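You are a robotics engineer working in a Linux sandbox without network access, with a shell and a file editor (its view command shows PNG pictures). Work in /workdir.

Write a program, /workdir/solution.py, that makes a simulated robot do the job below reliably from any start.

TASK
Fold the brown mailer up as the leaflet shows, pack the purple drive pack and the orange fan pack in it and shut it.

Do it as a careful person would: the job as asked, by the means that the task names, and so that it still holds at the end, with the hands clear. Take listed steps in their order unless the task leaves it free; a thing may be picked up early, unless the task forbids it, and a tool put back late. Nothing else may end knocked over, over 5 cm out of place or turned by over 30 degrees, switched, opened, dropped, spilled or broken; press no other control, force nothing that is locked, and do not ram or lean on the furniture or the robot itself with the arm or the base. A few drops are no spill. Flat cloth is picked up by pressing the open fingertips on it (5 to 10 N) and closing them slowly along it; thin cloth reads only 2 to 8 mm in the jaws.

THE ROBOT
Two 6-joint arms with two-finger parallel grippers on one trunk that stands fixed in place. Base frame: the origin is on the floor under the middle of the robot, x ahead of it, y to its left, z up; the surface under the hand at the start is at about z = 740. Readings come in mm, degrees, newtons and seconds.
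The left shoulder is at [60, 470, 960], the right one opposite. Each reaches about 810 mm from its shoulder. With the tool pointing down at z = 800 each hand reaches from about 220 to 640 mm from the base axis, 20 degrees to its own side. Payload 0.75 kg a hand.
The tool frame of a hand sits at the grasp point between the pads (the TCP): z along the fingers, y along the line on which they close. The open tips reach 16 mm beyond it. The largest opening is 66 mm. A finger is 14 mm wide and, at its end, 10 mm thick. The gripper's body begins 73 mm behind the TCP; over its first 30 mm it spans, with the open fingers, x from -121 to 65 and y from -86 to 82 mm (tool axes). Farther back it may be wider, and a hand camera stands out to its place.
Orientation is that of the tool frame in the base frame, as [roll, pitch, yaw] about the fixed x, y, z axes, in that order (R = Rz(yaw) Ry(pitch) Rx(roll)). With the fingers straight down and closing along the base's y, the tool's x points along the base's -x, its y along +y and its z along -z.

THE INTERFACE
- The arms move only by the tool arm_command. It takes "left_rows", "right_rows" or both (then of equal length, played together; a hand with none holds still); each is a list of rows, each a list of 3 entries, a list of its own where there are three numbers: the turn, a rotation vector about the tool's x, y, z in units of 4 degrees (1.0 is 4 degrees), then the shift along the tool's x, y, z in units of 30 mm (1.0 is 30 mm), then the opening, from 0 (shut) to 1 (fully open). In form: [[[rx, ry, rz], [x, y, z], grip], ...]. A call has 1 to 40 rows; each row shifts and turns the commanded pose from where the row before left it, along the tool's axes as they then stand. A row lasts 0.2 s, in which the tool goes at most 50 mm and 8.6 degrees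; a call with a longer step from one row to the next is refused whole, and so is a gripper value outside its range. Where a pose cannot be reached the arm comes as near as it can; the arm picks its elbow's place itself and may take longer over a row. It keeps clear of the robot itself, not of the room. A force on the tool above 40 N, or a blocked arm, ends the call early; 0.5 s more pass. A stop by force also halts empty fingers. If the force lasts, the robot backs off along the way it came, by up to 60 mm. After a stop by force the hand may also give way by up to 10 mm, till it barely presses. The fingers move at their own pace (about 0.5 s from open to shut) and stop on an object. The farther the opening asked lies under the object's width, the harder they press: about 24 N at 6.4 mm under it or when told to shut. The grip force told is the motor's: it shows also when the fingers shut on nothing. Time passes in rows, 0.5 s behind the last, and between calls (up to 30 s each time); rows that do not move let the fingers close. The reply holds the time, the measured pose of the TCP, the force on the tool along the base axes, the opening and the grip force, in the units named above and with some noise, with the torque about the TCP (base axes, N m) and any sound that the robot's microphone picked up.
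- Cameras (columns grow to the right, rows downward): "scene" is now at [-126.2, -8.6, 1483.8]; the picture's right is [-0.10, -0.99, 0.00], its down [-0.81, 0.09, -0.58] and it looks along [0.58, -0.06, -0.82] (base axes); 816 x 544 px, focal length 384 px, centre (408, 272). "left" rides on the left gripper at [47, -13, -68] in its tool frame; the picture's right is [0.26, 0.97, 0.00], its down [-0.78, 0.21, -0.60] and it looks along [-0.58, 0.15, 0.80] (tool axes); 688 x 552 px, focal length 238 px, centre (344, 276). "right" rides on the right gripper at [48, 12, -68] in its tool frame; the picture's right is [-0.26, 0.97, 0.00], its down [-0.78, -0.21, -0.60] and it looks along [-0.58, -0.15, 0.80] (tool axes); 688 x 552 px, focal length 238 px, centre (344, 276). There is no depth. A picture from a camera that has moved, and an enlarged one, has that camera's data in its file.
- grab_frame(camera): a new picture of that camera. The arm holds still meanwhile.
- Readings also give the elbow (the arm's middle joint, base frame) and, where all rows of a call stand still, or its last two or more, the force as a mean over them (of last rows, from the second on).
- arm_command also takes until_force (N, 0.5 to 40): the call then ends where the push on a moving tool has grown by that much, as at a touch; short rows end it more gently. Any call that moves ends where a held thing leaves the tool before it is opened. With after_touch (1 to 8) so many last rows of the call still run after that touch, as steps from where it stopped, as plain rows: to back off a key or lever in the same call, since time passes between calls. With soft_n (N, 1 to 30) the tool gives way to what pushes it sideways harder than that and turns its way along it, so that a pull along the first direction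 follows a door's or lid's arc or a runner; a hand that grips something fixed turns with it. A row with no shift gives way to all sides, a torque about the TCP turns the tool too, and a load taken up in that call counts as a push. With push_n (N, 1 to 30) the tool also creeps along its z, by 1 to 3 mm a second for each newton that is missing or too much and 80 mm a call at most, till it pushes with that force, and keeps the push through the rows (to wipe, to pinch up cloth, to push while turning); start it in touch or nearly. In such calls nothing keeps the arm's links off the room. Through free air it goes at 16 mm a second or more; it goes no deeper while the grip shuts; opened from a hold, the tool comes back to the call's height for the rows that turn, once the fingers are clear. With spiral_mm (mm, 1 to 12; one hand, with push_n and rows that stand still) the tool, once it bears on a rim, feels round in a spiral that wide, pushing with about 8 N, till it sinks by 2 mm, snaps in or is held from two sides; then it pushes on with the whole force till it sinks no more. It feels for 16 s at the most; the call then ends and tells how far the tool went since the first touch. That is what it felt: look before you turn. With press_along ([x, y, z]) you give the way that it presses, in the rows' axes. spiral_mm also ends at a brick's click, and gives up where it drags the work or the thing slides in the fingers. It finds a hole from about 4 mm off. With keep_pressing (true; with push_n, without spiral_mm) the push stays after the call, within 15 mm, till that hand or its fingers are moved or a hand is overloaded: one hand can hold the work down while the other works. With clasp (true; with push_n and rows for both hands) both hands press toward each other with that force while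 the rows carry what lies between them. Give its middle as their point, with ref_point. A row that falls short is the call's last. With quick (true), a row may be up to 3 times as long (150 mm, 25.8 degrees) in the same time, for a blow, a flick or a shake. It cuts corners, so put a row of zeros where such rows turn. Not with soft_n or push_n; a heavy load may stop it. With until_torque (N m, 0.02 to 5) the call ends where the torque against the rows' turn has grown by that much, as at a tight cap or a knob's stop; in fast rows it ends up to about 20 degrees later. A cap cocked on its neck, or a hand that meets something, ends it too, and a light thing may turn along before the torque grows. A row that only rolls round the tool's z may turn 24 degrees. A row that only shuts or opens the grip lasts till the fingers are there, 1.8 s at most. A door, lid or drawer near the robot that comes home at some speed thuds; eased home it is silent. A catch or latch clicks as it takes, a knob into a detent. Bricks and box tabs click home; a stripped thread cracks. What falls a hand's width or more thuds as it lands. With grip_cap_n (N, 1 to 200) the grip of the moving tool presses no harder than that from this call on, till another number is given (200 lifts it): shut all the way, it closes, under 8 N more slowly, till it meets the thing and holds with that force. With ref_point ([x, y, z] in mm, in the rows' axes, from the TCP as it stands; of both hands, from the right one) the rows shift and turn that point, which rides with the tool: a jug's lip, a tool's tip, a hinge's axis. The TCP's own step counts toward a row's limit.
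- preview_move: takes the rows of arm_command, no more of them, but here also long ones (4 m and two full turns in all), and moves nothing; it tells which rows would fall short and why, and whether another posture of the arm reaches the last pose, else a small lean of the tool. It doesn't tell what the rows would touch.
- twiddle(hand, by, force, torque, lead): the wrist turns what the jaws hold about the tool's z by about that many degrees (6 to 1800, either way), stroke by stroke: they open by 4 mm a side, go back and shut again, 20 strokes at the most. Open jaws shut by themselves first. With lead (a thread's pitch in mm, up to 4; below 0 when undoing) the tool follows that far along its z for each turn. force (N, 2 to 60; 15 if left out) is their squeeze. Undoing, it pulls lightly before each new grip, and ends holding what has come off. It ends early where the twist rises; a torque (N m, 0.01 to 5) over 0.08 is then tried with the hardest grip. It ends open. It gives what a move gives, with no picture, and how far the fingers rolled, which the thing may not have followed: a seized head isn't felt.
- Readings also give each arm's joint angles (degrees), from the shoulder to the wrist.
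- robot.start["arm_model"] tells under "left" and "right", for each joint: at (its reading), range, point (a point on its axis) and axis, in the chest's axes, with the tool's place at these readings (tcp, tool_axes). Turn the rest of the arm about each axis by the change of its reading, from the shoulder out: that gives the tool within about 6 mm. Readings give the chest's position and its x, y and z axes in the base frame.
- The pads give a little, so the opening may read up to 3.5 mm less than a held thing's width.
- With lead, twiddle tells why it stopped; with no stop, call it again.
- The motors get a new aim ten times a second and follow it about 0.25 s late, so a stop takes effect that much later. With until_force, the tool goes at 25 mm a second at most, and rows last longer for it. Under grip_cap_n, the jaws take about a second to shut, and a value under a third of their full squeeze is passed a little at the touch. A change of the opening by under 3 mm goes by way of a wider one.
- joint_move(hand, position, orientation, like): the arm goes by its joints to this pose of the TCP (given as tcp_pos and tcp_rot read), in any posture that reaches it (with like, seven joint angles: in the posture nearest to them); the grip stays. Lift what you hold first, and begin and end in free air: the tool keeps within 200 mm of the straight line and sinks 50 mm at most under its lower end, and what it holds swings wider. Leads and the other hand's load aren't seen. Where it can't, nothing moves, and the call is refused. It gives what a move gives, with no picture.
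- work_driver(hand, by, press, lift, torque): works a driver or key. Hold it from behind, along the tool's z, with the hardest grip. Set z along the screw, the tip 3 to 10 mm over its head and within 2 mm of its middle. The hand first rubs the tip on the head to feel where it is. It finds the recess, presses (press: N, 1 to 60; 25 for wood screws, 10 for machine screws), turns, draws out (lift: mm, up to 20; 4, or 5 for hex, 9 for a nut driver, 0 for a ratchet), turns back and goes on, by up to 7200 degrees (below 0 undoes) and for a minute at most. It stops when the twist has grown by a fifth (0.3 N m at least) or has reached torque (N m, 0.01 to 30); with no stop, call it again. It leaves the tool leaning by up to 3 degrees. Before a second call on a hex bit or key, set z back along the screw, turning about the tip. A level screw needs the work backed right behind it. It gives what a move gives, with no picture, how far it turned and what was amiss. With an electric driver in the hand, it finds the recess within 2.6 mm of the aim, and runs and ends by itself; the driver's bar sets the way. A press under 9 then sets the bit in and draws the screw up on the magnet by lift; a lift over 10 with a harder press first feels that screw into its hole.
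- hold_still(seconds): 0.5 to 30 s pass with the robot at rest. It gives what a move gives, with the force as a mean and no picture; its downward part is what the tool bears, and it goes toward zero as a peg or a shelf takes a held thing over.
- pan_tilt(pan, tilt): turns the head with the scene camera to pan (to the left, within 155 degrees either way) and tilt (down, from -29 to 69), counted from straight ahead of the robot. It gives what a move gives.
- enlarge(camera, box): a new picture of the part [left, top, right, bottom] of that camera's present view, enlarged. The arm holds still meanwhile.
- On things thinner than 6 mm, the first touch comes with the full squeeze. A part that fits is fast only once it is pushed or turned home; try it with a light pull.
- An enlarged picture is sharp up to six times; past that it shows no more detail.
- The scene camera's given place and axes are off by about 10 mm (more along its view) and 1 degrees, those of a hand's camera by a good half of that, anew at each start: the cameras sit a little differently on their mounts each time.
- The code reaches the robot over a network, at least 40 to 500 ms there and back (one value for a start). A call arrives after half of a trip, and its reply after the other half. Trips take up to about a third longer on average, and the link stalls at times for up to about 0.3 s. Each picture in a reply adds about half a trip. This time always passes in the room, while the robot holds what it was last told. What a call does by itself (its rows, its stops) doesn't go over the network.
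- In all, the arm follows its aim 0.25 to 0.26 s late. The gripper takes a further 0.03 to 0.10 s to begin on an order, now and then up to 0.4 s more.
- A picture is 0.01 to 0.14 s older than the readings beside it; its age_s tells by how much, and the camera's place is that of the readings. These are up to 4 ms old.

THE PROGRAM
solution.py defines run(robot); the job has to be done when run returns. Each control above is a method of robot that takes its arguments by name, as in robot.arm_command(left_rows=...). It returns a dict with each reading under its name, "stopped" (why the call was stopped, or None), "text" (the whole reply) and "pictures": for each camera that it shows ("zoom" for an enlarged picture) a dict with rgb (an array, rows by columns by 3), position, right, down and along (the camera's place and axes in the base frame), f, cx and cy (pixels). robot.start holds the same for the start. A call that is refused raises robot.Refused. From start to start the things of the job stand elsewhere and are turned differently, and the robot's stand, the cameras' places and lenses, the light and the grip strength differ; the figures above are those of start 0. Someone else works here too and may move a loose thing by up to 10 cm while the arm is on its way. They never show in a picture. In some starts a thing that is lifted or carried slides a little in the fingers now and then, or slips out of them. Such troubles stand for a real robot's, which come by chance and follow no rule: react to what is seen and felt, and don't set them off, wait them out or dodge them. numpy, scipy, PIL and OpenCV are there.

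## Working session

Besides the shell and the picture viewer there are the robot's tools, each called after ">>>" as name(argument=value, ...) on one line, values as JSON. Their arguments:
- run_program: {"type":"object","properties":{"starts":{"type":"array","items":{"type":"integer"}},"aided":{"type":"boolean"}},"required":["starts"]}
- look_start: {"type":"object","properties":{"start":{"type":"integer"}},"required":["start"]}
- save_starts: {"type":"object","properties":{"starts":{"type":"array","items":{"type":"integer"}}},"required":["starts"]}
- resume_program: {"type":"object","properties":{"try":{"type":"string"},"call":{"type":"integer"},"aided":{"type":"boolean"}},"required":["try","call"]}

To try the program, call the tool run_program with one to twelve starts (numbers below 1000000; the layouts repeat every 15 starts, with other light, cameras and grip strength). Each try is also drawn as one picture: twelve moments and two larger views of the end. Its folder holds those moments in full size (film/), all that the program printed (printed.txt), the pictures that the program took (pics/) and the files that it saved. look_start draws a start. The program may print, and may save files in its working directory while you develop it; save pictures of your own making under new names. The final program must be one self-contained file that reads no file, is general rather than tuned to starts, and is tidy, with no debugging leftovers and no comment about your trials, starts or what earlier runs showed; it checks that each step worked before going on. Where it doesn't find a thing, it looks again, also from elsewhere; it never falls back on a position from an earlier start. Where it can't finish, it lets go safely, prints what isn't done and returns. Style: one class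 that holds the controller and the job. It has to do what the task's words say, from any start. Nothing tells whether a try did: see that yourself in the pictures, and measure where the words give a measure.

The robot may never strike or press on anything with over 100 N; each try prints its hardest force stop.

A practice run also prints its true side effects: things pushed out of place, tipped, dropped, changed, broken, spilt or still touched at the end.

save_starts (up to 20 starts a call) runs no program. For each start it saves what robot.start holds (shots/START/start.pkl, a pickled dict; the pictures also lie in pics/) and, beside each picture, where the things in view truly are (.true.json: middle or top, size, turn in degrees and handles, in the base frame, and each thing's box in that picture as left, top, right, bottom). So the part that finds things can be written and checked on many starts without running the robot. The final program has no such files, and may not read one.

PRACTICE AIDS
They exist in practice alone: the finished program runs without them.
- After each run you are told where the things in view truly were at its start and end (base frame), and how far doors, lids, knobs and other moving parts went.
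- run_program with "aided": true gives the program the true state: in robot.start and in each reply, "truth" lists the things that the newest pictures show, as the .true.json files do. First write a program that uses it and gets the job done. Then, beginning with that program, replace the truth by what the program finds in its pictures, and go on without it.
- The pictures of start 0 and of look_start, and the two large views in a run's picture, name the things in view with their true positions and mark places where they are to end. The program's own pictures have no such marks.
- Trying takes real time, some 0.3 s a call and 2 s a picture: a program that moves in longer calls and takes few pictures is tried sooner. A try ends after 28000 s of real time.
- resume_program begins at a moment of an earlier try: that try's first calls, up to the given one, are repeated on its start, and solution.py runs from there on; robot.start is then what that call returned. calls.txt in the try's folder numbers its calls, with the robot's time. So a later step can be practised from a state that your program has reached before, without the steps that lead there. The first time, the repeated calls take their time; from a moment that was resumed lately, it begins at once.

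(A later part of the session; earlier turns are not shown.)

```bash
cd /workdir; sed -n 560,1040p solution.py
```

```text
        hand = view['camera']
        own = MOUNT[hand]

        def corners(error):
            eye, axes = self.mounts[hand]
            half = self.reading[hand + '_gripper_width'] / 2
            return self.project(view, eye + axes @ error[:3], axes @ turn(error[3:]),
                                np.array([(8.7, -half, TIP), (8.7, half, TIP)]))[0]

        light = view['layers'][..., 1]
        dark = cv2.morphologyEx(np.uint8(light < np.percentile(light, 95) - 1.0), cv2.MORPH_OPEN, np.ones((2, 2)))
        parts = cv2.connectedComponents(dark)[1]
        expected, seen = corners(self.x[own]), []
        for pixel, inward in zip(expected, (1, -1)):
            rows, columns = np.nonzero(np.isin(parts, [k for k in np.unique(parts[-1]) if k]))
            points = np.c_[columns, rows]
            points = points[(np.abs(points - pixel) < (65, 55)).all(1)]
            if len(points) < 50:
                return False
            lead = points @ (0.6 * inward, -1)
            seen.append(points[lead > lead.max() - 1].mean(0) + (0.3 * inward - 0.5, -0.8))
        H = np.zeros((4, len(self.x)))
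        H[:, own] = np.transpose([(corners(self.x[own] + step) - expected).ravel() for step in np.eye(6)])
        miss, spread = (seen - expected).ravel(), H @ self.P @ H.T + np.eye(4)
        if miss @ np.linalg.solve(spread, miss) > 30:
            return False
        gain = self.P @ H.T @ np.linalg.inv(spread)
        self.x, self.P = self.x + gain @ miss, self.P - gain @ H @ self.P
        return True

    def fit_outline(self, view, hull, size, placing, guesses):
        """Lays a pack on a coloured patch, which may be partly hidden; returns the misfit (mm) and the unknowns.

        placing turns the unknowns into the pack's middle and axes in the base frame.
        """
        eye, axes = self.camera(view, self.x)[:2]
        corners = (np.mgrid[0:2, 0:2, 0:2].reshape(3, -1).T - 0.5) * size
        ways = np.array([cos(np.arange(0, 360, 7.5)), sin(np.arange(0, 360, 7.5))])
        extent = (hull @ ways).max(0) + 0.5

        def misses(unknowns):
            middle, R = placing(unknowns)
            pixels, depth = self.project(view, eye, axes, middle + corners @ R.T)
            miss = (extent - (pixels @ ways).max(0)) * depth.mean() / view['f']
            return np.where(miss > 0, miss, -1.5 * np.log1p(np.abs(miss) / 1.5))

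        best = min((least_squares(misses, guess, max_nfev=25) for guess in guesses), key=lambda result: result.cost)
        return np.sqrt(np.mean(best.fun ** 2)), best.x

    def patches(self, view, name):
        """The patches of a pack's colour on the bench: outline in the picture, and middle, sides and yaw from above."""
        eye, axes = self.camera(view, self.x)[:2]
        for hull in view['blobs'][name]:
            rays = np.c_[(hull - (view['cx'] - 0.5, view['cy'] - 0.5)) / view['f'], np.ones(len(hull))] @ axes.T
            if rays[:, 2].max() < -0.1:
                middle, sides, yaw = cv2.minAreaRect(np.float32(eye + rays * (TABLE + 12 - eye[2]) / rays[:, 2:])[:, :2].copy())
                if 170 < middle[0] < 780 and abs(middle[1]) < 560:
                    yield hull, middle, sides, yaw

    def spot(self, view, name):
        """Where a pack lies, as x, y and yaw in the base frame, if this picture shows it."""
        size, eye = PACKS[name], self.camera(view, self.x)[0]
        found = [(1.8 + 0.8 * np.linalg.norm(eye - self.frame()[0]) / view['f'], None)]
        for hull, middle, sides, yaw in self.patches(view, name):
            if 0.4 < sides[0] * sides[1] / (size[0] * size[1]) < 2.5:
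                found.append(self.fit_outline(view, hull, size, lambda k: (vec(*k[:2], TABLE + 1 + size[2] / 2), turn(Z, k[2])),
                                              [(*middle, yaw + k) for k in (0, 45, 90)]))
        return min(found, key=lambda option: option[0])[1]

    def find_pack(self, name):
        """Looks for a pack with the head camera, and then from above with the hands' cameras."""
        self.whole_scene = self.picture('scene')
        likely = [patch[1] for patch in self.patches(self.whole_scene, name)]
        for near in (*likely, self.x, self.packs.get(name, (520, 300)), (360, -300)):
            place = self.spot(self.picture('scene', vec(*near[:2], TABLE), 130), name)
            if place is not None:
                return place
        origin, axes = self.frame()
        for hand, s in SIDE.items():
            for x, y, azimuth, tilt in ((400, 260, -90, 0), (500, 200, -30, 30), (340, 60, -60, 0)):
                self.travel(hand, (vec(x, s * y, TABLE + 230) - origin) @ axes, axes.T @ down(s * azimuth, tilt), over=230)
                place = self.spot(self.picture(hand), name)
                if place is not None:
                    break
            self.park(hand, 230)
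            if place is not None:
                return place
        raise Failed(f'the {name} pack was not found')

    # ---------------------------------------------------------------- moving

    def call(self, name, **arguments):
        try:
            reply = getattr(self.robot, name)(**arguments)
        except self.robot.Refused as refusal:
            raise Failed(f'{name} was refused ({refusal})') from refusal
        self.reading.update(reply)
        self.clicks += 'click' in reply['text']
        return reply

    def take_readings(self):
        """Both hands aim at where they stand, as they do after a stop."""
        for hand in HANDS:
            self.sent[hand], self.aim[hand], self.load[hand] = self.read_pose(hand), self.joints(hand), np.zeros(3)

    def led(self, hand, q, sliding, push):
        """Where the motors must aim to bring the soft joints to q against weight, friction and a push."""
        p, R, points, axes = self.forward(hand, q)
        stretch = vec(1, np.linalg.norm((points[4] - points[0])[:2]) / 1000)
        torques = np.cross(axes, p + TIP * R[:, 2] - points) @ push / 1000
        return q + self.trim[hand] + stretch @ SAG + stretch @ FRICTION * sliding + GIVE * torques

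    def settle(self, hand):
        """A move by the joints on the spot: after it the commanded pose is known exactly."""
        q = self.led(hand, self.aim[hand], 0, self.load[hand])
        p, R = self.forward(hand, q)[:2]
        self.call('joint_move', hand=hand, position=list(p), like=list(np.insert(q, 2, 0)),
                  orientation=list(Rotation.from_matrix(R).as_euler('xyz', degrees=True)))
        self.sent[hand] = p, R

    def frame(self):
        return vec(*self.x[:2], TABLE), turn(Z, self.x[2])

    def error(self, hand):
        return self.x[OFFSET[hand]] + self.x[PLAY[hand]]

    def pose_at(self, hand, q):
        """The fingertips' true place and axes at these joint readings."""
        origin, axes = self.frame()
        p, R = self.forward(hand, q + self.error(hand))[:2]
        return (p + TIP * R[:, 2] - origin) @ axes, axes.T @ R

    def tip(self, hand):
        return self.pose_at(hand, self.joints(hand))[0]

    def aimed(self, hand):
        return self.pose_at(hand, self.aim[hand])

    def lag(self, hand):
        """How far the fingertips are off their aim."""
        return self.tip(hand) - self.aimed(hand)[0]

    def solve(self, hand, p, R, near=None):
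        """The joint readings that put the fingertips there, or None.

        On a way on from the joints near, the hand may lean or roll a little off where the arm's range ends.
        """
        origin, axes = self.frame()
        p, R = origin + axes @ p, axes @ R
        if near is not None:
            arm = p - (WRIST + TIP) * R[:, 2] - (60, 470 * SIDE[hand], 960)
            length = np.linalg.norm(arm)
            short = np.clip(length - 606 * cos(max(12 - np.degrees(arm[2] / length), 9)), 0, 35)
            R = turn(np.cross(R[:, 2], arm / length), np.degrees(short / (WRIST + TIP))) @ R
        q = self.inverse(hand, p - TIP * R[:, 2], R)
        if q is None:
            return None
        q -= self.error(hand)
        if near is not None:
            roll = near[5] + (q[5] - near[5] + 180) % 360 - 180
            q[5] = roll - np.clip(roll - np.clip(roll, LOW[5], HIGH[5]), -10, 10)
        return q if (q >= LOW - 1e-6).all() and (q <= HIGH + 1e-6).all() else None

    @staticmethod
    def body(hand, grip):
        """The hand as boxes in its tool frame: lower and upper corners."""
        y, w = -13 * SIDE[hand], grip / 2
        boxes = [(-22, 27, -80, 80, -98, -73), (-42, 18, -23, 23, -135, -95), (-121, -70, -22, 22, -138, -95),
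                 (-75, -40, -22, 22, -135, -112), (25, 64, y - 13, y + 13, -92, -68), (-30, 30, -30, 30, -230, -135)]
        for x, y, low, high in ((8, 11, -2, 16), (14, 16, -20, -2), (21, 22, -38, -20), (28, 27, -73, -38)):
            boxes += [(-x, x, w, w + y, low, high), (-x, x, -w - y, -w, low, high)]
        return vec(*boxes)[:, ::2], vec(*boxes)[:, 1::2]

    def body_points(self, hand, grip):
        low, high = self.body(hand, grip)
        grid = np.mgrid[0:1:3j, 0:1:7j, 0:1:3j].reshape(3, -1).T
        return (low[:, None] + grid * (high - low)[:, None]).reshape(-1, 3)

    def clearance(self, joints, grips):
        """The gap between the two hands."""
        poses = {hand: self.forward(hand, joints[hand] + self.error(hand))[:2] for hand in HANDS}
        gap = np.inf
        if np.linalg.norm(poses['left'][0] - poses['right'][0]) < 400:
            for hand, other in OTHER.items():
                points = self.body_points(hand, grips[hand]) @ poses[hand][1].T + poses[hand][0]
                points = (points - poses[other][0]) @ poses[other][1]
                low, high = self.body(other, grips[other])
                outside = np.maximum(0, np.maximum(low[:, None] - points, points - high[:, None]))
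                gap = min(gap, np.linalg.norm(outside, axis=2).min())
        return gap

    def solve_clear(self, hand, p, R, near, push):
        """As solve, with the hand leaning away from the robot's trunk as far as it must."""
        for lean in np.arange(0, 19, 1.5):
            q = self.solve(hand, p, turn(V, lean) @ R, near)
            if q is None:
                break
            place, axes = self.forward(hand, self.led(hand, q, 0, push))[:2]
            x, _, z = (self.body_points(hand, JAWS) @ axes.T + place).T
            if np.maximum(x - TRUNK_X, z - TRUNK_Z).min() > 0:
                break
        return q

    def move(self, paths, pace=20.0, least=1):
        """Takes each hand through its list of (place, axes, opening, push); what is None or left out stays."""
        axes = self.frame()[1]
        now = {hand: [*self.aimed(hand), self.grip[hand], self.load[hand] @ axes] for hand in paths}
        tracks = {hand: [] for hand in paths}
        for k in range(max(map(len, paths.values()))):
            goals, count = {}, least
            for hand, path in paths.items():
                given = (*path[min(k, len(path) - 1)], None, None, None)
                goals[hand] = [old if new is None else np.array(new, float) for old, new in zip(now[hand], given)]
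                count = max(count, np.linalg.norm(goals[hand][0] - now[hand][0]) / pace,
                            np.linalg.norm(rotvec(now[hand][1].T @ goals[hand][1])) / min(6.5, 2 + pace / 2))
            count = int(np.ceil(count))
            for hand, (p, R, grip, push) in goals.items():
                p0, R0, grip0, push0 = now[hand]
                for t in np.arange(1, count + 1) / count:
                    near = tracks[hand][-1][0] if tracks[hand] else self.aim[hand]
                    load = axes @ (push0 + t * (push - push0))
                    q = self.solve_clear(hand, p0 + t * (p - p0), R0 @ turn(t * rotvec(R0.T @ R)), near, load)
                    if q is None:
                        raise Failed(f'the {hand} hand cannot reach {np.round(p)}')
                    tracks[hand].append((q, grip0 + t * (grip - grip0), load))
            now = goals
        self.play(tracks)

    def go(self, hand, *path, pace=20.0, least=1):
        self.move({hand: path}, pace, least)

    def play(self, tracks):
        """Sends tracks of (joints, opening, push)."""
        steps = len(next(iter(tracks.values())))
        gap = self.clearance(self.aim, self.grip)
        for k in range(steps):
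            joints = {**self.aim, **{hand: track[k][0] for hand, track in tracks.items()}}
            if self.clearance(joints, {**self.grip, **{hand: track[k][1] for hand, track in tracks.items()}}) < min(2, gap):
                raise Failed('the hands would meet')
        rows = {hand + '_rows': [] for hand in tracks}
        for hand, track in tracks.items():
            trailing = self.joints(hand)
            for k, (q, grip, push) in enumerate(track + 3 * track[-1:]):
                sliding = np.clip((q - trailing) / 0.02, -1, 1) * (k < steps + 2)
                trailing = trailing + 0.4 * (q - trailing)
                p, R = self.forward(hand, self.led(hand, q, sliding, push))[:2]
                p0, R0 = self.sent[hand]
                spin, shift = rotvec(R0.T @ R), (p - p0) @ R0
                spin *= 8.5 / max(np.linalg.norm(spin), 8.5)
                shift *= 49 / max(np.linalg.norm(shift), 49)
                rows[hand + '_rows'].append([list(spin / 4), list(shift / 30), float(np.clip(grip / JAWS, 0, 1))])
                self.sent[hand] = p0 + R0 @ shift, R0 @ turn(spin)
            self.aim[hand], self.grip[hand], self.load[hand] = track[-1]
        short = False
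        for k in range(0, steps + 3, 40):
            reply = self.call('arm_command', **{name: part[k:k + 40] for name, part in rows.items()})
            stopped, short = reply['stopped'], short or 'out of reach' in reply['text']
            if stopped:
                idle = {hand: (self.aim[hand], self.load[hand]) for hand in HANDS if hand not in tracks}
                self.take_readings()
                row = re.search(r'row (\d+).*left the tool', stopped)
                if not row:
                    raise Failed(f'a hand was stopped ({stopped})')
                for hand in HANDS:
                    self.aim[hand], self.load[hand] = idle.get(hand, (self.aim[hand], self.load[hand]))
                    self.settle(hand)
                return self.play({hand: track[min(k + int(row[1]), steps - 1):] for hand, track in tracks.items()})
        for hand in tracks if short else ():
            self.sent[hand] = self.read_pose(hand)
            self.settle(hand)

    def squeeze(self, hand, opening, rows=2):
        """Moves the fingers alone, which no sudden giving of the card can stop."""
        self.grip[hand] = opening
        self.call('arm_command', **{hand + '_rows': rows * [[[0, 0, 0], [0, 0, 0], opening / JAWS]]})

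    def pinch(self, hand):
        self.squeeze(hand, 0, 3)
        if self.reading[hand + '_gripper_width'] < 0.4:
            raise Failed(f'the {hand} fingers missed the card')

    def let_up(self, hand):
        """Takes the push off before the fingertips move, so that they drag nothing along."""
        self.go(hand, (None, None, None, 2 * Z), (self.aimed(hand)[0] + 6 * Z, None, None, 0 * Z), least=3)
        self.doubt(POSE, (3, 3, 1))

    def room(self, hand, q, grip):
        """The gap between a hand, with what it holds, and the mailer."""
        Rs, ts = self.placed(self.x)
        p, R = self.forward(hand, q + self.error(hand))[:2]
        points = (np.einsum('nij,nj->ni', Rs[self.skin[0]], self.skin[1]) + ts[self.skin[0]] - p) @ R
        low, high = self.body(hand, grip)
        if self.held[hand]:
            half = vec(*PACKS[self.held[hand]]) * (0.5, 0.5, 1)
            low, high = np.vstack([low, TIP * Z - half]), np.vstack([high, TIP * Z + half])
        return np.linalg.norm(np.maximum(0, np.maximum(low[:, None] - points, points - high[:, None])), axis=2).min()

    def route(self, hand, places, first, last):
        """Joints along straight lines through places, as the wrist turns by its joints from first to last; or None."""
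        lengths = np.cumsum(np.r_[0, np.linalg.norm(np.diff(places, axis=0), axis=1) + 1])
        count = int(max(np.abs(last - first).sum() / 9, np.abs(last - first).max() / 6, lengths[-1] / 30)) + 2
        route = []
        for t in np.arange(1, count + 1) / count:
            q = first + t * (last - first)
            place = vec(*[np.interp(t * lengths[-1], lengths, k) for k in np.transpose(places)])
            straight = self.solve(hand, place, self.pose_at(hand, q)[1], q)
            if straight is None and len(places) > 2:
                return None
            route.append(q if straight is None else straight)
        return route

    def travel(self, hand, p, R, grip=None, over=120):
        """Up to a height, across by a way that is clear of the mailer, and down to a pose."""
        if self.load[hand].any():
            self.let_up(hand)
        p, (p0, R0) = vec(*p), self.aimed(hand)
        grip = self.grip[hand] if grip is None else grip
        first, last = (place + max(0, over - place[2]) * Z for place in (p0, p))
        ends = self.solve(hand, first, R0, self.aim[hand]), self.solve(hand, last, R, np.zeros(6))
        if ends[0] is None or ends[1] is None:
            raise Failed(f'the {hand} hand cannot reach {np.round(p)}')
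        wanted, best = min(20, *(self.room(hand, q, grip) - 2 for q in ends)), (-1, None)
        for detour in ((), [(-20, 230, 130)], [(-20, 150, 200)], [(-50, 100, 130), (0, 280, 130)], [(-20, 60, 240)], [(140, 260, 150)]):
            detour = sorted((vec(*place) * (1, SIDE[hand], 1) for place in detour), key=lambda place: np.linalg.norm(place - first))
            route = self.route(hand, [first, *detour, last], *ends)
            gap = min(self.room(hand, q, max(grip, self.grip[hand])) for q in route) if route else -1
            best = max(best, (gap, route), key=lambda option: option[0])
            if gap >= wanted:
                break
        if best[0] < min(wanted, 4):
            raise Failed(f'the {hand} hand has no clear way to {np.round(p)}')
        if p0[2] < over:
            self.go(hand, (first,), pace=30)
        self.play({hand: [(q, grip, np.zeros(3)) for q in best[1]]})
        if np.linalg.norm(self.lag(hand)) > 8:
            self.settle(hand)
        self.learn_trim(hand)
        if p[2] < over:
            self.go(hand, (p,), pace=25)
            self.learn_trim(hand)

    def learn_trim(self, hand):
        """In free air, what the joints fall short of their aim is led by from now on."""
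        self.trim[hand] = np.clip(self.trim[hand] + 0.4 * np.clip(self.aim[hand] - self.joints(hand), -0.6, 0.6), -1.5, 1.5)

    def park(self, hand, over=120):
        """Out of the head camera's way, beside the work."""
        origin, axes = self.frame()
        place = (vec(330, 390 * SIDE[hand], 980) - origin) @ axes
        if np.linalg.norm(self.aimed(hand)[0] - place) > 20:
            self.travel(hand, place, axes.T @ down(0, 0), over=over)

    def let_go(self):
        """From wherever a step has ended: frees the card, draws each hand back along its fingers and parks it."""
        hands = sorted(HANDS, key=lambda hand: hand == self.holder)
        self.holder = None
        self.doubt(FOLDS, 2 * self.slack[FOLDS])
        for hand in hands:
            with suppress(Failed):
                if self.load[hand].any():
                    self.go(hand, (None, None, None, 0 * Z), least=3)
                width = self.reading[hand + '_gripper_width']
                if width > 0.4 and not self.held[hand]:
                    self.go(hand, (None, None, min(width + 40, JAWS)), least=4)
                p, R = self.aimed(hand)
                if p[2] < 220:
                    self.go(hand, (p - 20 * R[:, 2] + 5 * Z,), pace=5)
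                    self.go(hand, (p - 100 * R[:, 2] + 5 * Z,), pace=12)
        for hand in hands:
            with suppress(Failed):
                self.settle(hand)
                self.park(hand)

    # ---------------------------------------------------------------- getting ready

    def calibrate(self, hand):
        """Learns the errors of an arm and its camera by looking at the blank from several sides."""
        s, (origin, axes) = SIDE[hand], self.frame()
        fixed, matched = False, 0
        for place, azimuth, tilt, roll in (((10, 80, 110), -30, 10, 0), ((50, 80, 90), -90, 30, 0), ((20, 70, 90), -60, 20, 120),
                                           ((90, 80, 80), -20, 35, 0), ((0, 140, 70), -60, 0, 0)):
            place = (vec(*place) * (1, s, 1) + (0, origin[1] * -0.3, 0)) @ axes
            self.travel(hand, place, axes.T @ down(s * azimuth, tilt, s * roll), JAWS, over=70)
            view = self.view_of_mailer(hand)
            fixed = fixed or self.fit_fingertips(view)
            matched += self.fit(view, 0.55)
        self.park(hand)
        return fixed and matched >= 3

    def survey(self):
        """Finds the blank, calibrates both arms on it while it lies still, and maps the bench."""
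        for hand in HANDS:
            self.park(hand)
            self.settle(hand)
        self.find_mailer()
        for hand in HANDS:
            for _ in range(4):
                before = self.x.copy(), self.P.copy()
                try:
                    matched = self.calibrate(hand)
                except Failed:
                    matched = False
                    self.let_go()
                found, seen = self.support(self.view_of_mailer('scene'), self.x).sum(1)
                if matched and found > 0.7 * seen:
                    break
                self.x, self.P = before
                self.find_mailer()
            else:
                raise Failed(f'the {hand} camera could not be matched to the mailer')
        for name in PACKS:
            self.packs[name] = self.find_pack(name)
        self.map_bench()

    def map_bench(self):
        """Marks, seen from above, what stands on the table besides the mailer and its packs, and finds the table's edge."""
        view = self.picture('scene', vec(420, 0, TABLE), 360)
        rgb = np.log(cv2.GaussianBlur(np.float32(view['rgb']), (0, 0), 0.6) + 8)
        light = self.top_view(view, cv2.erode(rgb.mean(2), np.ones((3, 3))), BENCH_X, BENCH_Y, 0)
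        hues = np.diff(self.top_view(view, cv2.blur(rgb, (3, 3)), BENCH_X, BENCH_Y, 0), axis=2)
        mailer = self.mark_out([self.flat_outline(name, self.x[POSE]) for name in self.names], 7)
        middle = (np.abs(BENCH_X - 430) < 130) & (np.abs(BENCH_Y) < 330)[:, None] & ~mailer
        hues -= np.median(hues[middle], 0)
        level = np.median(light[middle])
        local = cv2.medianBlur(np.uint8(np.clip(128 + 80 * (light - level), 0, 255)), 15) / 80 - 1.6 + level
        coloured = (np.abs(hues) > 0.13).any(2) & ~(mailer & (hues.sum(2) < 0.05))
        things = coloured | (light < level - 1.0) & ~mailer | (light < local - 0.22) & ~mailer
        clear = cv2.erode(np.uint8(~things & ~mailer & (light > level - 0.45)), np.ones((3, 7))) > 0
        self.edge = np.percentile(BENCH_X[clear[np.abs(BENCH_Y) < 330].argmax(1)], 25) - 9
        things &= BENCH_X > self.edge + 12
        for name, place in self.packs.items():
            things &= ~self.mark_out([self.pack_outline(name, place)], 20)
        _, parts, stats, _ = cv2.connectedComponentsWithStats(np.uint8(things))
        self.things = things & (stats[parts, 2:4].max(2) > 8)
        self.beyond = (cv2.morphologyEx(np.uint8(~clear & ~mailer), cv2.MORPH_OPEN, np.ones((25, 25))) > 0) | (BENCH_X < self.edge)

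    def flat_outline(self, name, pose):
        return np.array(self.panels[name][2]) @ turn(Z, pose[2])[:2, :2].T + pose[:2]

    @staticmethod
    def pack_outline(name, place):
        return vec((1, 1), (1, -1), (-1, -1), (-1, 1)) * PACKS[name][:2] / 2 @ turn(Z, place[2])[:2, :2].T + place[:2]

    @staticmethod
    def mark_out(outlines, margin=0):
        """A mask of the bench with these outlines filled."""
        mask = np.zeros((len(BENCH_Y), len(BENCH_X)), np.uint8)
        for outline in outlines:
            cv2.fillPoly(mask, [np.int32(np.rint((outline - (BENCH_X[0], BENCH_Y[0])) / CELL))], 1)
        return CELL * cv2.distanceTransform(1 - mask, cv2.DIST_L2, 3) <= margin

    @staticmethod
    def gaps_to(mask):
        """A function that tells how far points (x, y) lie from a mask of the bench; negative inside it."""
        mask = cv2.morphologyEx(np.uint8(mask), cv2.MORPH_CLOSE, np.ones((7, 7)))
        gaps = CELL * np.clip(cv2.distanceTransform(1 - mask, cv2.DIST_L2, 3) - cv2.distanceTransform(mask, cv2.DIST_L2, 3), -300, 300)

        def gap(points):
            cells = np.clip(np.rint((points - (BENCH_X[0], BENCH_Y[0])) / CELL).astype(int), 0, (len(BENCH_X) - 1, len(BENCH_Y) - 1))
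            return gaps[cells[..., 1], cells[..., 0]]
        return gap

    def footprint(self, poses, fingers=False):
        """Points (x, y) of what lies flat of the mailer in each pose, and of where the fingers meet the table round it."""
        lying = ~self.carries[np.r_[False, np.abs(self.x[FOLDS]) > 60]].any(0)
        points = self.skin[1][lying[self.skin[0]], :2][::2]
        if fingers:
            reaches = [(u, s * v) for s in (1, -1) for u in (-15, 0, 15) for v in (222, 232, 240)]
            reaches += [(u, s * v) for s in (1, -1) for u in (145, 165) for v in (145, 158)] * bool(lying[self.names.index('lid')])
            points = np.vstack([points, reaches])
        poses = np.array(poses, float)[..., None, :]
        c, s = cos(poses[..., 2]), sin(poses[..., 2])
        return poses[..., :2] + np.stack([c * points[:, 0] - s * points[:, 1], s * points[:, 0] + c * points[:, 1]], -1)

    @staticmethod
    def workable(pose, leeway=0):
        """Whether both arms reach every fold with the mailer in this pose."""
        x, y, yaw = pose[:3]
        return (338 + 1.5 * abs(yaw) - leeway / 2 < x < 414 + leeway and abs(y - 20) < 84 + leeway
                and abs(yaw) < 7 + leeway / 3 and np.hypot(x - 60, 470 + abs(y)) < 648 + leeway)
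```

```bash
cd /workdir; sed -n 1040,1420p solution.py
```

```text
    def plan_drag(self):
        """Poses through which to slide the mailer, from where it lies to where nothing is in the way of the work."""
        to_things, here = self.gaps_to(self.things), self.x[POSE].copy()
        to_packs = self.gaps_to(self.mark_out([self.pack_outline(*pack) for pack in self.packs.items()]))

        def crowding(gap, poses, margin, fingers=False):
            short = np.maximum(margin - gap(self.footprint(poses, fingers)), 0)
            return short.max(-1) + 0.01 * short.sum(-1)

        goals = np.vstack([np.mgrid[346:408:5, -50:91:5, -4:5:4].reshape(3, -1).T, here])
        x, y, yaw = goals.T
        cost = (crowding(to_things, goals, 16, True) + np.minimum(0.3 * crowding(to_packs, goals, 14, True), 2)
                + 0.03 * np.abs(x - 378) + 0.1 * np.maximum(355 - x, 0) + 0.03 * np.abs(y - 10) + 0.3 * np.abs(yaw)
                + 2 * np.maximum(np.hypot(x - 60, 470 + np.abs(y)) - 636, 0)
                + 0.3 * np.maximum(self.edge + 122 - x, 0) * (self.angle('front') < 20))
        cost[-1] += -4 if self.workable(here) else np.inf
        if cost.argmin() == len(goals) - 1:
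            return here[None]
        goal = goals[cost.argmin()]
        bends = np.mgrid[-30:31:30, -60:61:20, -1:2].reshape(3, -1).T * (1, 1, (goal[2] - here[2]) / 2)
        shares = np.linspace(0, 1, 9)[:, None]
        paths = here + shares * (goal - here) + (1 - np.abs(2 * shares - 1)) * bends[:, None]
        return paths[(crowding(to_things, paths, 10).mean(1) + 0.02 * np.abs(bends).sum(1)).argmin()]

    def press_ear(self, hand):
        """Presses a flat ear, or else the side wall, on the table, with the fingers as upright as the arm's reach allows."""
        s, (origin, axes) = SIDE[hand], self.frame()
        flat = [u for u, wall in ((72, 'back'), (-72, 'front')) if self.angle(wall) < 10] or [0]
        place = min((vec(u, 115 * s, 0) for u in flat), key=lambda place: abs((origin + axes @ place)[0] - 385))
        x, y = (origin + axes @ place)[:2] - (60, 470 * s)
        azimuth = np.degrees(np.arctan2(y, x))
        self.set_down(hand, place, axes.T @ down(azimuth, np.clip((np.hypot(x, y) - 500) / 6, 0, 22), azimuth), 7)

    def drag(self, path):
        """Slides the mailer through poses: by its lid if that stands, else with a finger of each hand pressed on it."""
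        standing = self.angle('back') > 45
        if standing:
            self.hold('left' if self.x[2] > 0 else 'right')
        else:
            for hand in HANDS:
                self.press_ear(hand)
        axes, paths = self.frame()[1], {}
        spins = [turn(Z, yaw - self.x[2]) for yaw in path[1:, 2]]
        for hand in [self.holder] if standing else HANDS:
            p, R = self.aimed(hand)
            places = [vec(*(pose[:2] - self.x[:2]), 0) @ axes + spin @ p for pose, spin in zip(path[1:], spins)]
            paths[hand] = [(place, spin @ R, None, -Z) if standing else (place, R, None, 4 * step / np.hypot(np.linalg.norm(step), 1) - 7 * Z)
                           for place, spin, step in zip(places, spins, np.diff([p, *places], axis=0))]
        self.move(paths, pace=4)
        self.doubt(POSE, (8, 8, 4), path[-1])
        if standing:
            self.free_holder()
        else:
            self.move({hand: [(None, None, None, -7 * Z)] for hand in HANDS}, least=2)
            for hand in HANDS:
                self.park(hand)

    def swept(self, path):
        """A function that tells how far points lie from the mailer along a path, and from the fingers at its end."""
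        return self.gaps_to(self.mark_out(np.vstack([*self.footprint(path), self.footprint(path[-1], True)])[:, None], 5))

    @staticmethod
    def covered(name, places):
        """Points (x, y) all over a pack in each of these places."""
        grid = np.mgrid[-1:1:7j, -1:1:5j].reshape(2, -1).T * PACKS[name][:2] / 2
        return np.array([place[:2] + grid @ turn(Z, place[2])[:2, :2].T for place in places])

    def hindered(self):
        """Whether the mailer has left the arms' reach, or the head camera shows a pack in the way of the work."""
        view, to_mailer = self.view_of_mailer('scene'), self.swept(self.x[None, POSE])
        places = {name: self.spot(view, name) for name in PACKS}
        return not self.workable(self.x, 12) or any(
            to_mailer(self.covered(name, [place])).min() < -3 for name, place in places.items() if place is not None)

    def clear_way(self, name, path):
        """Sets a pack aside if it lies on the mailer, in its way or where the fingers will need room."""
        to_mailer, here = self.swept(path), self.packs[name]
        if to_mailer(self.covered(name, [here])).min() > 1:
            return
        others = [self.pack_outline(*pack) for pack in self.packs.items() if pack[0] != name]
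        to_things, side = self.gaps_to(self.things | self.beyond | self.mark_out(others)), np.sign(here[1])
        places = np.mgrid[280:601:10, 120:451:10, -40:41:20].reshape(3, -1).T * (1, side, 1) + (0, 0, here[2])
        points = self.covered(name, places)
        cost = (np.maximum(28 - to_things(points), 0).max(1) + np.maximum(22 - to_mailer(points), 0).max(1)
                + 0.03 * np.linalg.norm(places - here, axis=1) + 0.3 * np.maximum(np.hypot(places[:, 0] - 60, 470 - side * places[:, 1]) - 530, 0))
        hand = self.pick(name)
        self.put_down(hand, places[cost.argmin()])
        self.park(hand)
        self.packs[name] = self.find_pack(name)

    def lay_out(self):
        """Makes room, and brings the mailer to where it can be worked on."""
        for _ in range(5):
            self.packs = {name: self.find_pack(name) for name in PACKS}
            try:
                path = self.plan_drag()
                for name in PACKS:
                    self.clear_way(name, path)
                if len(path) == 1:
                    return
                self.drag(path)
            except Failed:
                self.let_go()
                self.put_back()
            self.gauge()
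        if not self.workable(self.x):
            raise Failed('the mailer could not be slid to where both arms reach it')

    # ---------------------------------------------------------------- folding

    def set_down(self, hand, place, R, force, grip=0, surface=2, over=120):
        """Puts the fingertips on the card or the table and leaves them pressing there."""
        p = vec(*place[:2], surface + 7 * abs(R[2, 0]) + (grip / 2 + 10) * abs(R[2, 1]))
        self.travel(hand, p + 25 * Z, R, grip, over)
        self.look(hand)
        self.go(hand, (p + 10 * Z, R), (p + 1.5 * Z,), pace=5)
        self.go(hand, (p, None, None, -force * Z), least=3)

    @staticmethod
    def behind(hinge, out, upright):
        """A function that gives the pose with a finger's leading corner at an angle and a distance from a hinge."""
        def pose(angle, distance, lean, push=0.0, press=0.0):
            swing = turn(np.cross(Z, out), lean)
            corner = vec(*hinge, 0) + distance * (out * cos(angle) + Z * sin(angle))
            return corner + swing @ (10 * out + 7 * abs(upright[2, 0]) * Z), swing @ upright, None, -push * out - press * Z
        return pose

    def pry(self, hand, pose, radius, start, tilt):
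        """Raises a flat panel by pressing the back of a finger on its edge and following that edge up and inward.

        The hand leans outward by start at first and by tilt at the end.
        """
        def at(angle, *rest):
            p, *others = pose(angle, *rest)
            return p + level * Z, *others

        self.set_down(hand, *pose(0, radius + 6, start)[:2], 8, surface=0, over=90)
        level, push = self.lag(hand)[2], 9 + self.effort
        self.go(hand, at(0, radius, start, push + 4, 6), pace=1.5)
        self.go(hand, at(0, radius, start, push, 2), least=2)
        self.go(hand, at(4, radius, start, push, -2), *[at(a, radius, start, push - (push - 6) * a / 25) for a in (11, 18, 25)],
                at(35, radius, 0.6 * start, 4.5), at(45, radius - 1, 0, 3), at(56, radius - 5, tilt, 1.5), pace=4)

    def raise_front(self, hand):
        """Raises the front wall and over-bends it, while the other hand holds the floor down."""
        s = SIDE[hand]
        pose = self.behind((-48.5, 30 * s), -U, down(-90 * s, 8))
        self.set_down(OTHER[hand], (40, -5 * s), down(108 * s, 42), 15)
        if self.angle('front') < 35:
            self.pry(hand, pose, 55.8, -20, 5)
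        else:
            self.travel(hand, *pose(20, 62, -12)[:2], 0, over=90)
            self.go(hand, pose(25, 48, -8), pose(45, 45, 0), pace=5)
        self.go(hand, pose(70, 45, 5), pose(90, 42, 5), pace=4)
        self.go(hand, *[pose(a, 42, 10) for a in (105, 120, 135, 145, 153)], pace=4)
        self.call('hold_still', seconds=20)
        self.go(hand, *[pose(a, 42, 5) for a in (145, 130, 110, 90, 70)], pace=8)
        self.expect({'front': 86, 'left front ear': -12, 'right front ear': -12}, (8, 5, 5), (3, 1, 1))
        self.park(hand, 90)
        self.park(OTHER[hand])

    def on_wing(self, hand, back, lid, wing=0, grip=0, press=0, v=110):
        """The pose in which a hand pinches its wing, or the lid through it, from the side."""
        s = SIDE[hand]
        R, t = self.panel(hand + ' wing', {'back': back, 'lid': lid, hand + ' wing': wing})
        return R @ vec(158, v * s, 1) + t, R @ down(-90 * s, 90, -90 * s), grip, -press * Z

    def lift_lid(self, hand):
        """Pries up a wing of the flat lid, pinches it, and swings the lid and the back wall upright by it."""
        s, other = SIDE[hand], OTHER[hand]
        self.set_down(other, (155, -50 * s), down(55 * s, 44), 15)
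        self.expect({'back': 0, 'lid': 0}, 1, 1)
        pose = self.behind((155, 87.5 * s), s * V, down(0, 20))
        self.pry(hand, pose, 46.9, -12, 10)
        self.go(hand, pose(45, 44, 10), (vec(158, 150 * s, 30),), pace=6)
        self.expect({hand + ' wing': 28})
        R = self.on_wing(hand, 0, 0, 45)[1]
        self.go(hand, (vec(158, 140 * s, 32), R, 36))
        self.go(hand, (vec(158, 114 * s, 21), R, 24), self.on_wing(hand, 0, 0, 45, 18), pace=5)
        self.pinch(hand)
        self.expect({hand + ' wing': 45})
        self.set_down(other, (-5, -30 * s), across(other, 20, 12), 15)
        self.go(hand, *[self.on_wing(hand, a, 0, 45 - a / 2) for a in range(10, 81, 10)],
                self.on_wing(hand, 92, -6), self.on_wing(hand, 103, -16), pace=8)
        self.go(hand, (self.aimed(hand)[0] - np.clip(self.lag(hand)[0], 0, 12) * U,), pace=3)
        self.expect({'back': 98, 'lid': -11, hand + ' wing': 0})
        self.pinch(hand)
        self.go(hand, (None, None, None, -8 * Z), least=2)
        self.park(other)

    def take_lid(self, hand, v):
        """Pinches the standing lid from the side, so far from its middle."""
        self.travel(hand, *self.on_wing(hand, self.angle('back'), self.angle('lid'), v=165)[:2], 40, over=130)
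        self.look(hand)
        back, lid = self.angle('back'), self.angle('lid')
        self.go(hand, self.on_wing(hand, back, lid, 0, 40, v=150), self.on_wing(hand, back, lid, 0, 30, v=v), pace=12)
        self.pinch(hand)
        self.go(hand, (None, None, None, -4 * Z), least=2)

    def leave_lid(self, hand, v):
        """Lets the lid go while still pressing, so that its spring does not shift the mailer."""
        back, lid = (90, -20) if self.angle('left outer') > 80 else (85, -17)
        self.go(hand, self.on_wing(hand, back, lid, 0, 0, 6, v), pace=4, least=3)
        self.squeeze(hand, 40)
        self.go(hand, (None, None, None, 0 * Z), self.on_wing(hand, back, lid, 0, 40, v=165))
        self.expect({'back': back - 1, 'lid': lid}, 4)

    def raise_back(self, hand):
        """Raises the back wall by the lid's wing, and over-bends it by pressing down on it."""
        if self.angle('back') < 45:
            self.lift_lid(hand)
        else:
            self.take_lid(hand, 110)
        self.go(hand, *[self.on_wing(hand, 90 + a, -0.8 * a, -0.38 * a, 0, 10 - a / 7.5) for a in range(20, 61, 10)], pace=5)
        self.call('hold_still', seconds=20)
        self.go(hand, self.on_wing(hand, 135, -36, -14), self.on_wing(hand, 115, -28, -7, 0, 2), self.on_wing(hand, 100, -22, 0, 0, 5), pace=8)
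        self.leave_lid(hand, 110)
        self.expect({hand + ' wing': 0})
        self.doubt(POSE, (4, 4, 2))

    def hold(self, hand):
        """Has a hand press the mailer down: by the standing lid, or, once its wing is folded, by a side wall's rim."""
        s = SIDE[hand]
        rim = vec(0, 97 * s, 56.5)
        if self.holder == hand and (self.grip[hand] == 0 or (np.abs(self.tip(hand) - rim) < (12, 6, 7)).all()):
            return
        self.free_holder()
        if self.angle(hand + ' wing') < 45:
            self.take_lid(hand, 68)
            self.go(hand, self.on_wing(hand, 90, -22, 0, 0, 10, v=68), pace=4, least=2)
            self.expect({'back': 88, 'lid': -20}, 3, 1)
            self.doubt(POSE, (3, 3, 1))
        else:
            self.travel(hand, rim + vec(0, 30 * s, 35), down(-90 * s, 36, 180), 60, over=110)
            self.look(hand)
            self.go(hand, (rim + 12 * Z,), (rim + 2 * Z,), pace=6)
            self.go(hand, (rim, None, None, -15 * Z - 4.5 * s * V), least=5)
        self.holder = hand

    def free_holder(self):
        hand, self.holder = self.holder, None
        if hand:
            if self.grip[hand] == 0:
                self.leave_lid(hand, 68)
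            self.park(hand)

    def fold_ear(self, hand, wall):
        """Sweeps an ear round with a leaning finger, low down so that its wall is not bent."""
        s, out, name = SIDE[hand], (-1 if wall == 'front' else 1), f'{hand} {wall} ear'
        reach = 139 + 3 * out + 10 * (30 < self.angle(name) < 75)

        def pose(angle, radius=33, height=17 + out):
            p = vec(out * (48.5 - radius * sin(angle)), s * (93.5 + radius * cos(angle)), height)
            if wall == 'back':
                return p, down(s * np.interp(angle, (30, 120), (-90, -68)), 42), 0
            opening = np.interp(angle, (15, 70, 100, 140), (0, 42, 42, 26))
            return p - U * (opening / 2 + min(opening, 5)), down(-90 * s, 42), opening

        self.hold(OTHER[hand])
        if wall == 'back':
            self.travel(hand, vec(75, 161 * s, 58), down(-90 * s, 42), 0, over=100)
            self.look(hand)
            self.go(hand, pose(-40, 42), pace=10)
        else:
            self.travel(hand, vec(-90, 140 * s, 70), down(-90 * s, 12), 0, over=100)
            self.look(hand)
            self.go(hand, (vec(-90, 127 * s, 28),), (vec(-71, 126 * s, 24), down(-90 * s, 22)), pace=7)
        self.go(hand, *[pose(a) for a in np.linspace(-20, reach, 11)], pace=5)
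        self.call('hold_still', seconds=10)
        self.go(hand, *[pose(a) for a in np.linspace(reach, 50, 6)], pose(45, 45, 28), pose(30, 70, 60), pace=8)
        self.expect({name: 85}, 10)

    def astride(self, hand, v, z, lean, opening):
        """The pose over a side wall in which the inner fingertip's pad is at v and z."""
        s = SIDE[hand]
        near = max(s * self.x[1], 0)
        twist = max(lean - 8, 0) * (1 + near / 150) + max(v - 125, 0) * (0.13 + near / 3000)
        return (vec(0, s * (v + opening / 2 * cos(lean)), z - opening / 2 * sin(lean)),
                turn(Z, s * twist) @ across(hand, lean, 5), opening)

    def steps(self, hand, *steps, pace=5, least=1):
        """Goes through poses astride a side wall, each with its push if it has one, and checks that the fingers follow."""
        for step in steps:
            self.go(hand, self.astride(hand, *step[:4]) + step[4:], pace=pace, least=least)
            if np.linalg.norm(self.lag(hand)) > 12:
                raise Failed(f'the {hand} fingers are off their way at the side wall')

    def start_side(self, hand, walls):
        """Pries a flat side wall up a little, looks at it, and has the other hand set the back wall clear of its way."""
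        s, other, angles = SIDE[hand], OTHER[hand], None
        if self.angle(walls[0]) < 18:
            self.pry(hand, self.behind((0, 156.4 * s), s * V, down(0, 8, 180)), 55.9, -15, 5)
            self.steps(hand, (170, 62, 10, 0), (145, 79, 15, 0), (115, 88, 20, 0), (100, 88, 20, 0))
            self.steps(hand, (140, 95, 20, 0), (210, 85, 20, 0), pace=12)
            self.expect(dict(zip(walls, (27, 7, 32))), 6)
            angles = dict(zip(walls, ((0, 27), (0, 7), (0, 16, 32))))
        else:
            self.travel(hand, *self.astride(hand, 210, 85, 20, 0))
        self.look(hand, angles)
        if self.angle(walls[0]) < 12:
            raise Failed(f'the {hand} side wall did not come up')
        if self.angle(other + ' outer') < 80:
            self.go(other, (self.aimed(other)[0] + np.clip(self.angle('back') - 87.5, -7, 5) * U,), pace=2)
            self.expect({'back': 87.5}, 2, 1)

    def raise_side(self, hand):
        """Pushes a side wall upright from below, and brings the fingertips onto its upper corner."""
        self.steps(hand, (210, 18, 20, 0), pace=12)
        self.steps(hand, (178, 19, 20, 0), (150, 32, 20, 0), (128, 43, 20, 0), (112, 48, 15, 0), (110, 60, 8, 0), (106, 71, 4, 0))
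        self.steps(hand, (99, 71, 2, 0), pace=2)
        self.call('hold_still', seconds=8)
        self.steps(hand, (96, 66, 0, 0), (95, 62, 0, 0), pace=2)
        self.steps(hand, (95, 61, 0, 0, -10 * Z - 2 * SIDE[hand] * V), pace=2, least=4)

    def swing_side(self, hand, start):
        """Stands up a side wall that has been rolled and has sprung back, by pressing the fingertips on its upper corner."""
        def step(angle, radius, push=0):
            return (95.7 + radius * cos(angle + 2), 1 + radius * sin(angle + 2), np.interp(angle, (65, 95), (22, 2)), 0,
                    -push * vec(0, SIDE[hand] * cos(angle), sin(angle)))

        self.steps(hand, step(start, 95), step(start, 70), pace=8)
        self.steps(hand, step(start, 61), step(start, 60, 8), pace=2, least=3)
        self.steps(hand, *[step(a, 60, 8) for a in np.linspace(start, 93, 6)[1:]], pace=3)

    def press_top(self, hand):
        """Presses a side wall's narrow top down flat, so that the lower of its two creases is folded."""
        inward = -SIDE[hand] * V
        self.steps(hand, (92, 58, 0, 0, 7 * inward - 20 * Z), pace=2, least=6)
        self.steps(hand, (92, 58, -5, 0, 2 * inward - 20 * Z), pace=2, least=3)
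        self.call('hold_still', seconds=10)
        self.go(hand, (None, None, None, 0 * Z), least=3)
        self.steps(hand, (90, 67, 0, 0))

    def roll_side(self, hand, creased):
        """The inner finger rolls the side wall over the ears, while the outer finger backs it."""
        if creased:
            self.steps(hand, (95, 75, 5, 66), (94, 64, 28, 66), (70, 64, 28, 66), (58, 70, 28, 66), (42, 76, 28, 66),
                       (46, 48, 12, 56), (64, 38, 10, 37))
        else:
            self.steps(hand, (95, 69, 5, 66), (94, 60, 28, 66), (81, 59, 27, 52), (62, 57, 19, 46), (66, 42, 12, 33))
        self.steps(hand, (76, 31, 5, 22))
        self.steps(hand, (72, 22, 2, 28), (74, 18, 0, 26), (84, 18, 0, 20), pace=3)

    def seat_tab(self, hand):
        """Pinches the two walls together, and draws the inner one down with a light grip till its tab clicks home."""
        self.squeeze(hand, 0)
        self.squeeze(hand, 3.5)
        self.go(hand, (self.aimed(hand)[0] - 6 * Z, None, None, -15 * Z), pace=1.5)
        if not self.clicks:
            self.go(hand, (None, None, None, -23 * Z), least=5)
        self.go(hand, (None, None, None, -3 * Z), least=2)
        self.squeeze(hand, 22)
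        self.go(hand, (None, None, None, 0 * Z), self.astride(hand, 83, 100, 0, 22), pace=8)

    def fold_side(self, hand, walls):
        """Stands a side wall up, rolls its inner half over the ears and latches it in the floor."""
        creased = self.angle(walls[1]) + self.angle(walls[2]) > 65
        if self.angle(walls[0]) < 84 or not self.clicks:
            self.clicks = 0
            self.hold(OTHER[hand])
            self.start_side(hand, walls)
            if creased:
                self.swing_side(hand, np.clip(self.angle(walls[0]), 40, 88))
            else:
                self.raise_side(hand)
            self.press_top(hand)
            self.expect(dict(zip(walls, (52, 56, 35))), 15)
        if not self.clicks:
            self.roll_side(hand, creased)
            self.seat_tab(hand)
            self.expect(dict.fromkeys(walls, 80), (15, 8, 15))
        if not self.clicks:
            raise Failed(f'the {hand} tab did not click home')
        self.expect(dict.fromkeys(walls + [hand + ' front ear', hand + ' back ear'], 90), 0.5, 0)

    # ---------------------------------------------------------------- packing

    def corners(self, name):
        """The u and v of a pack's corners."""
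        origin, axes = self.frame()
```

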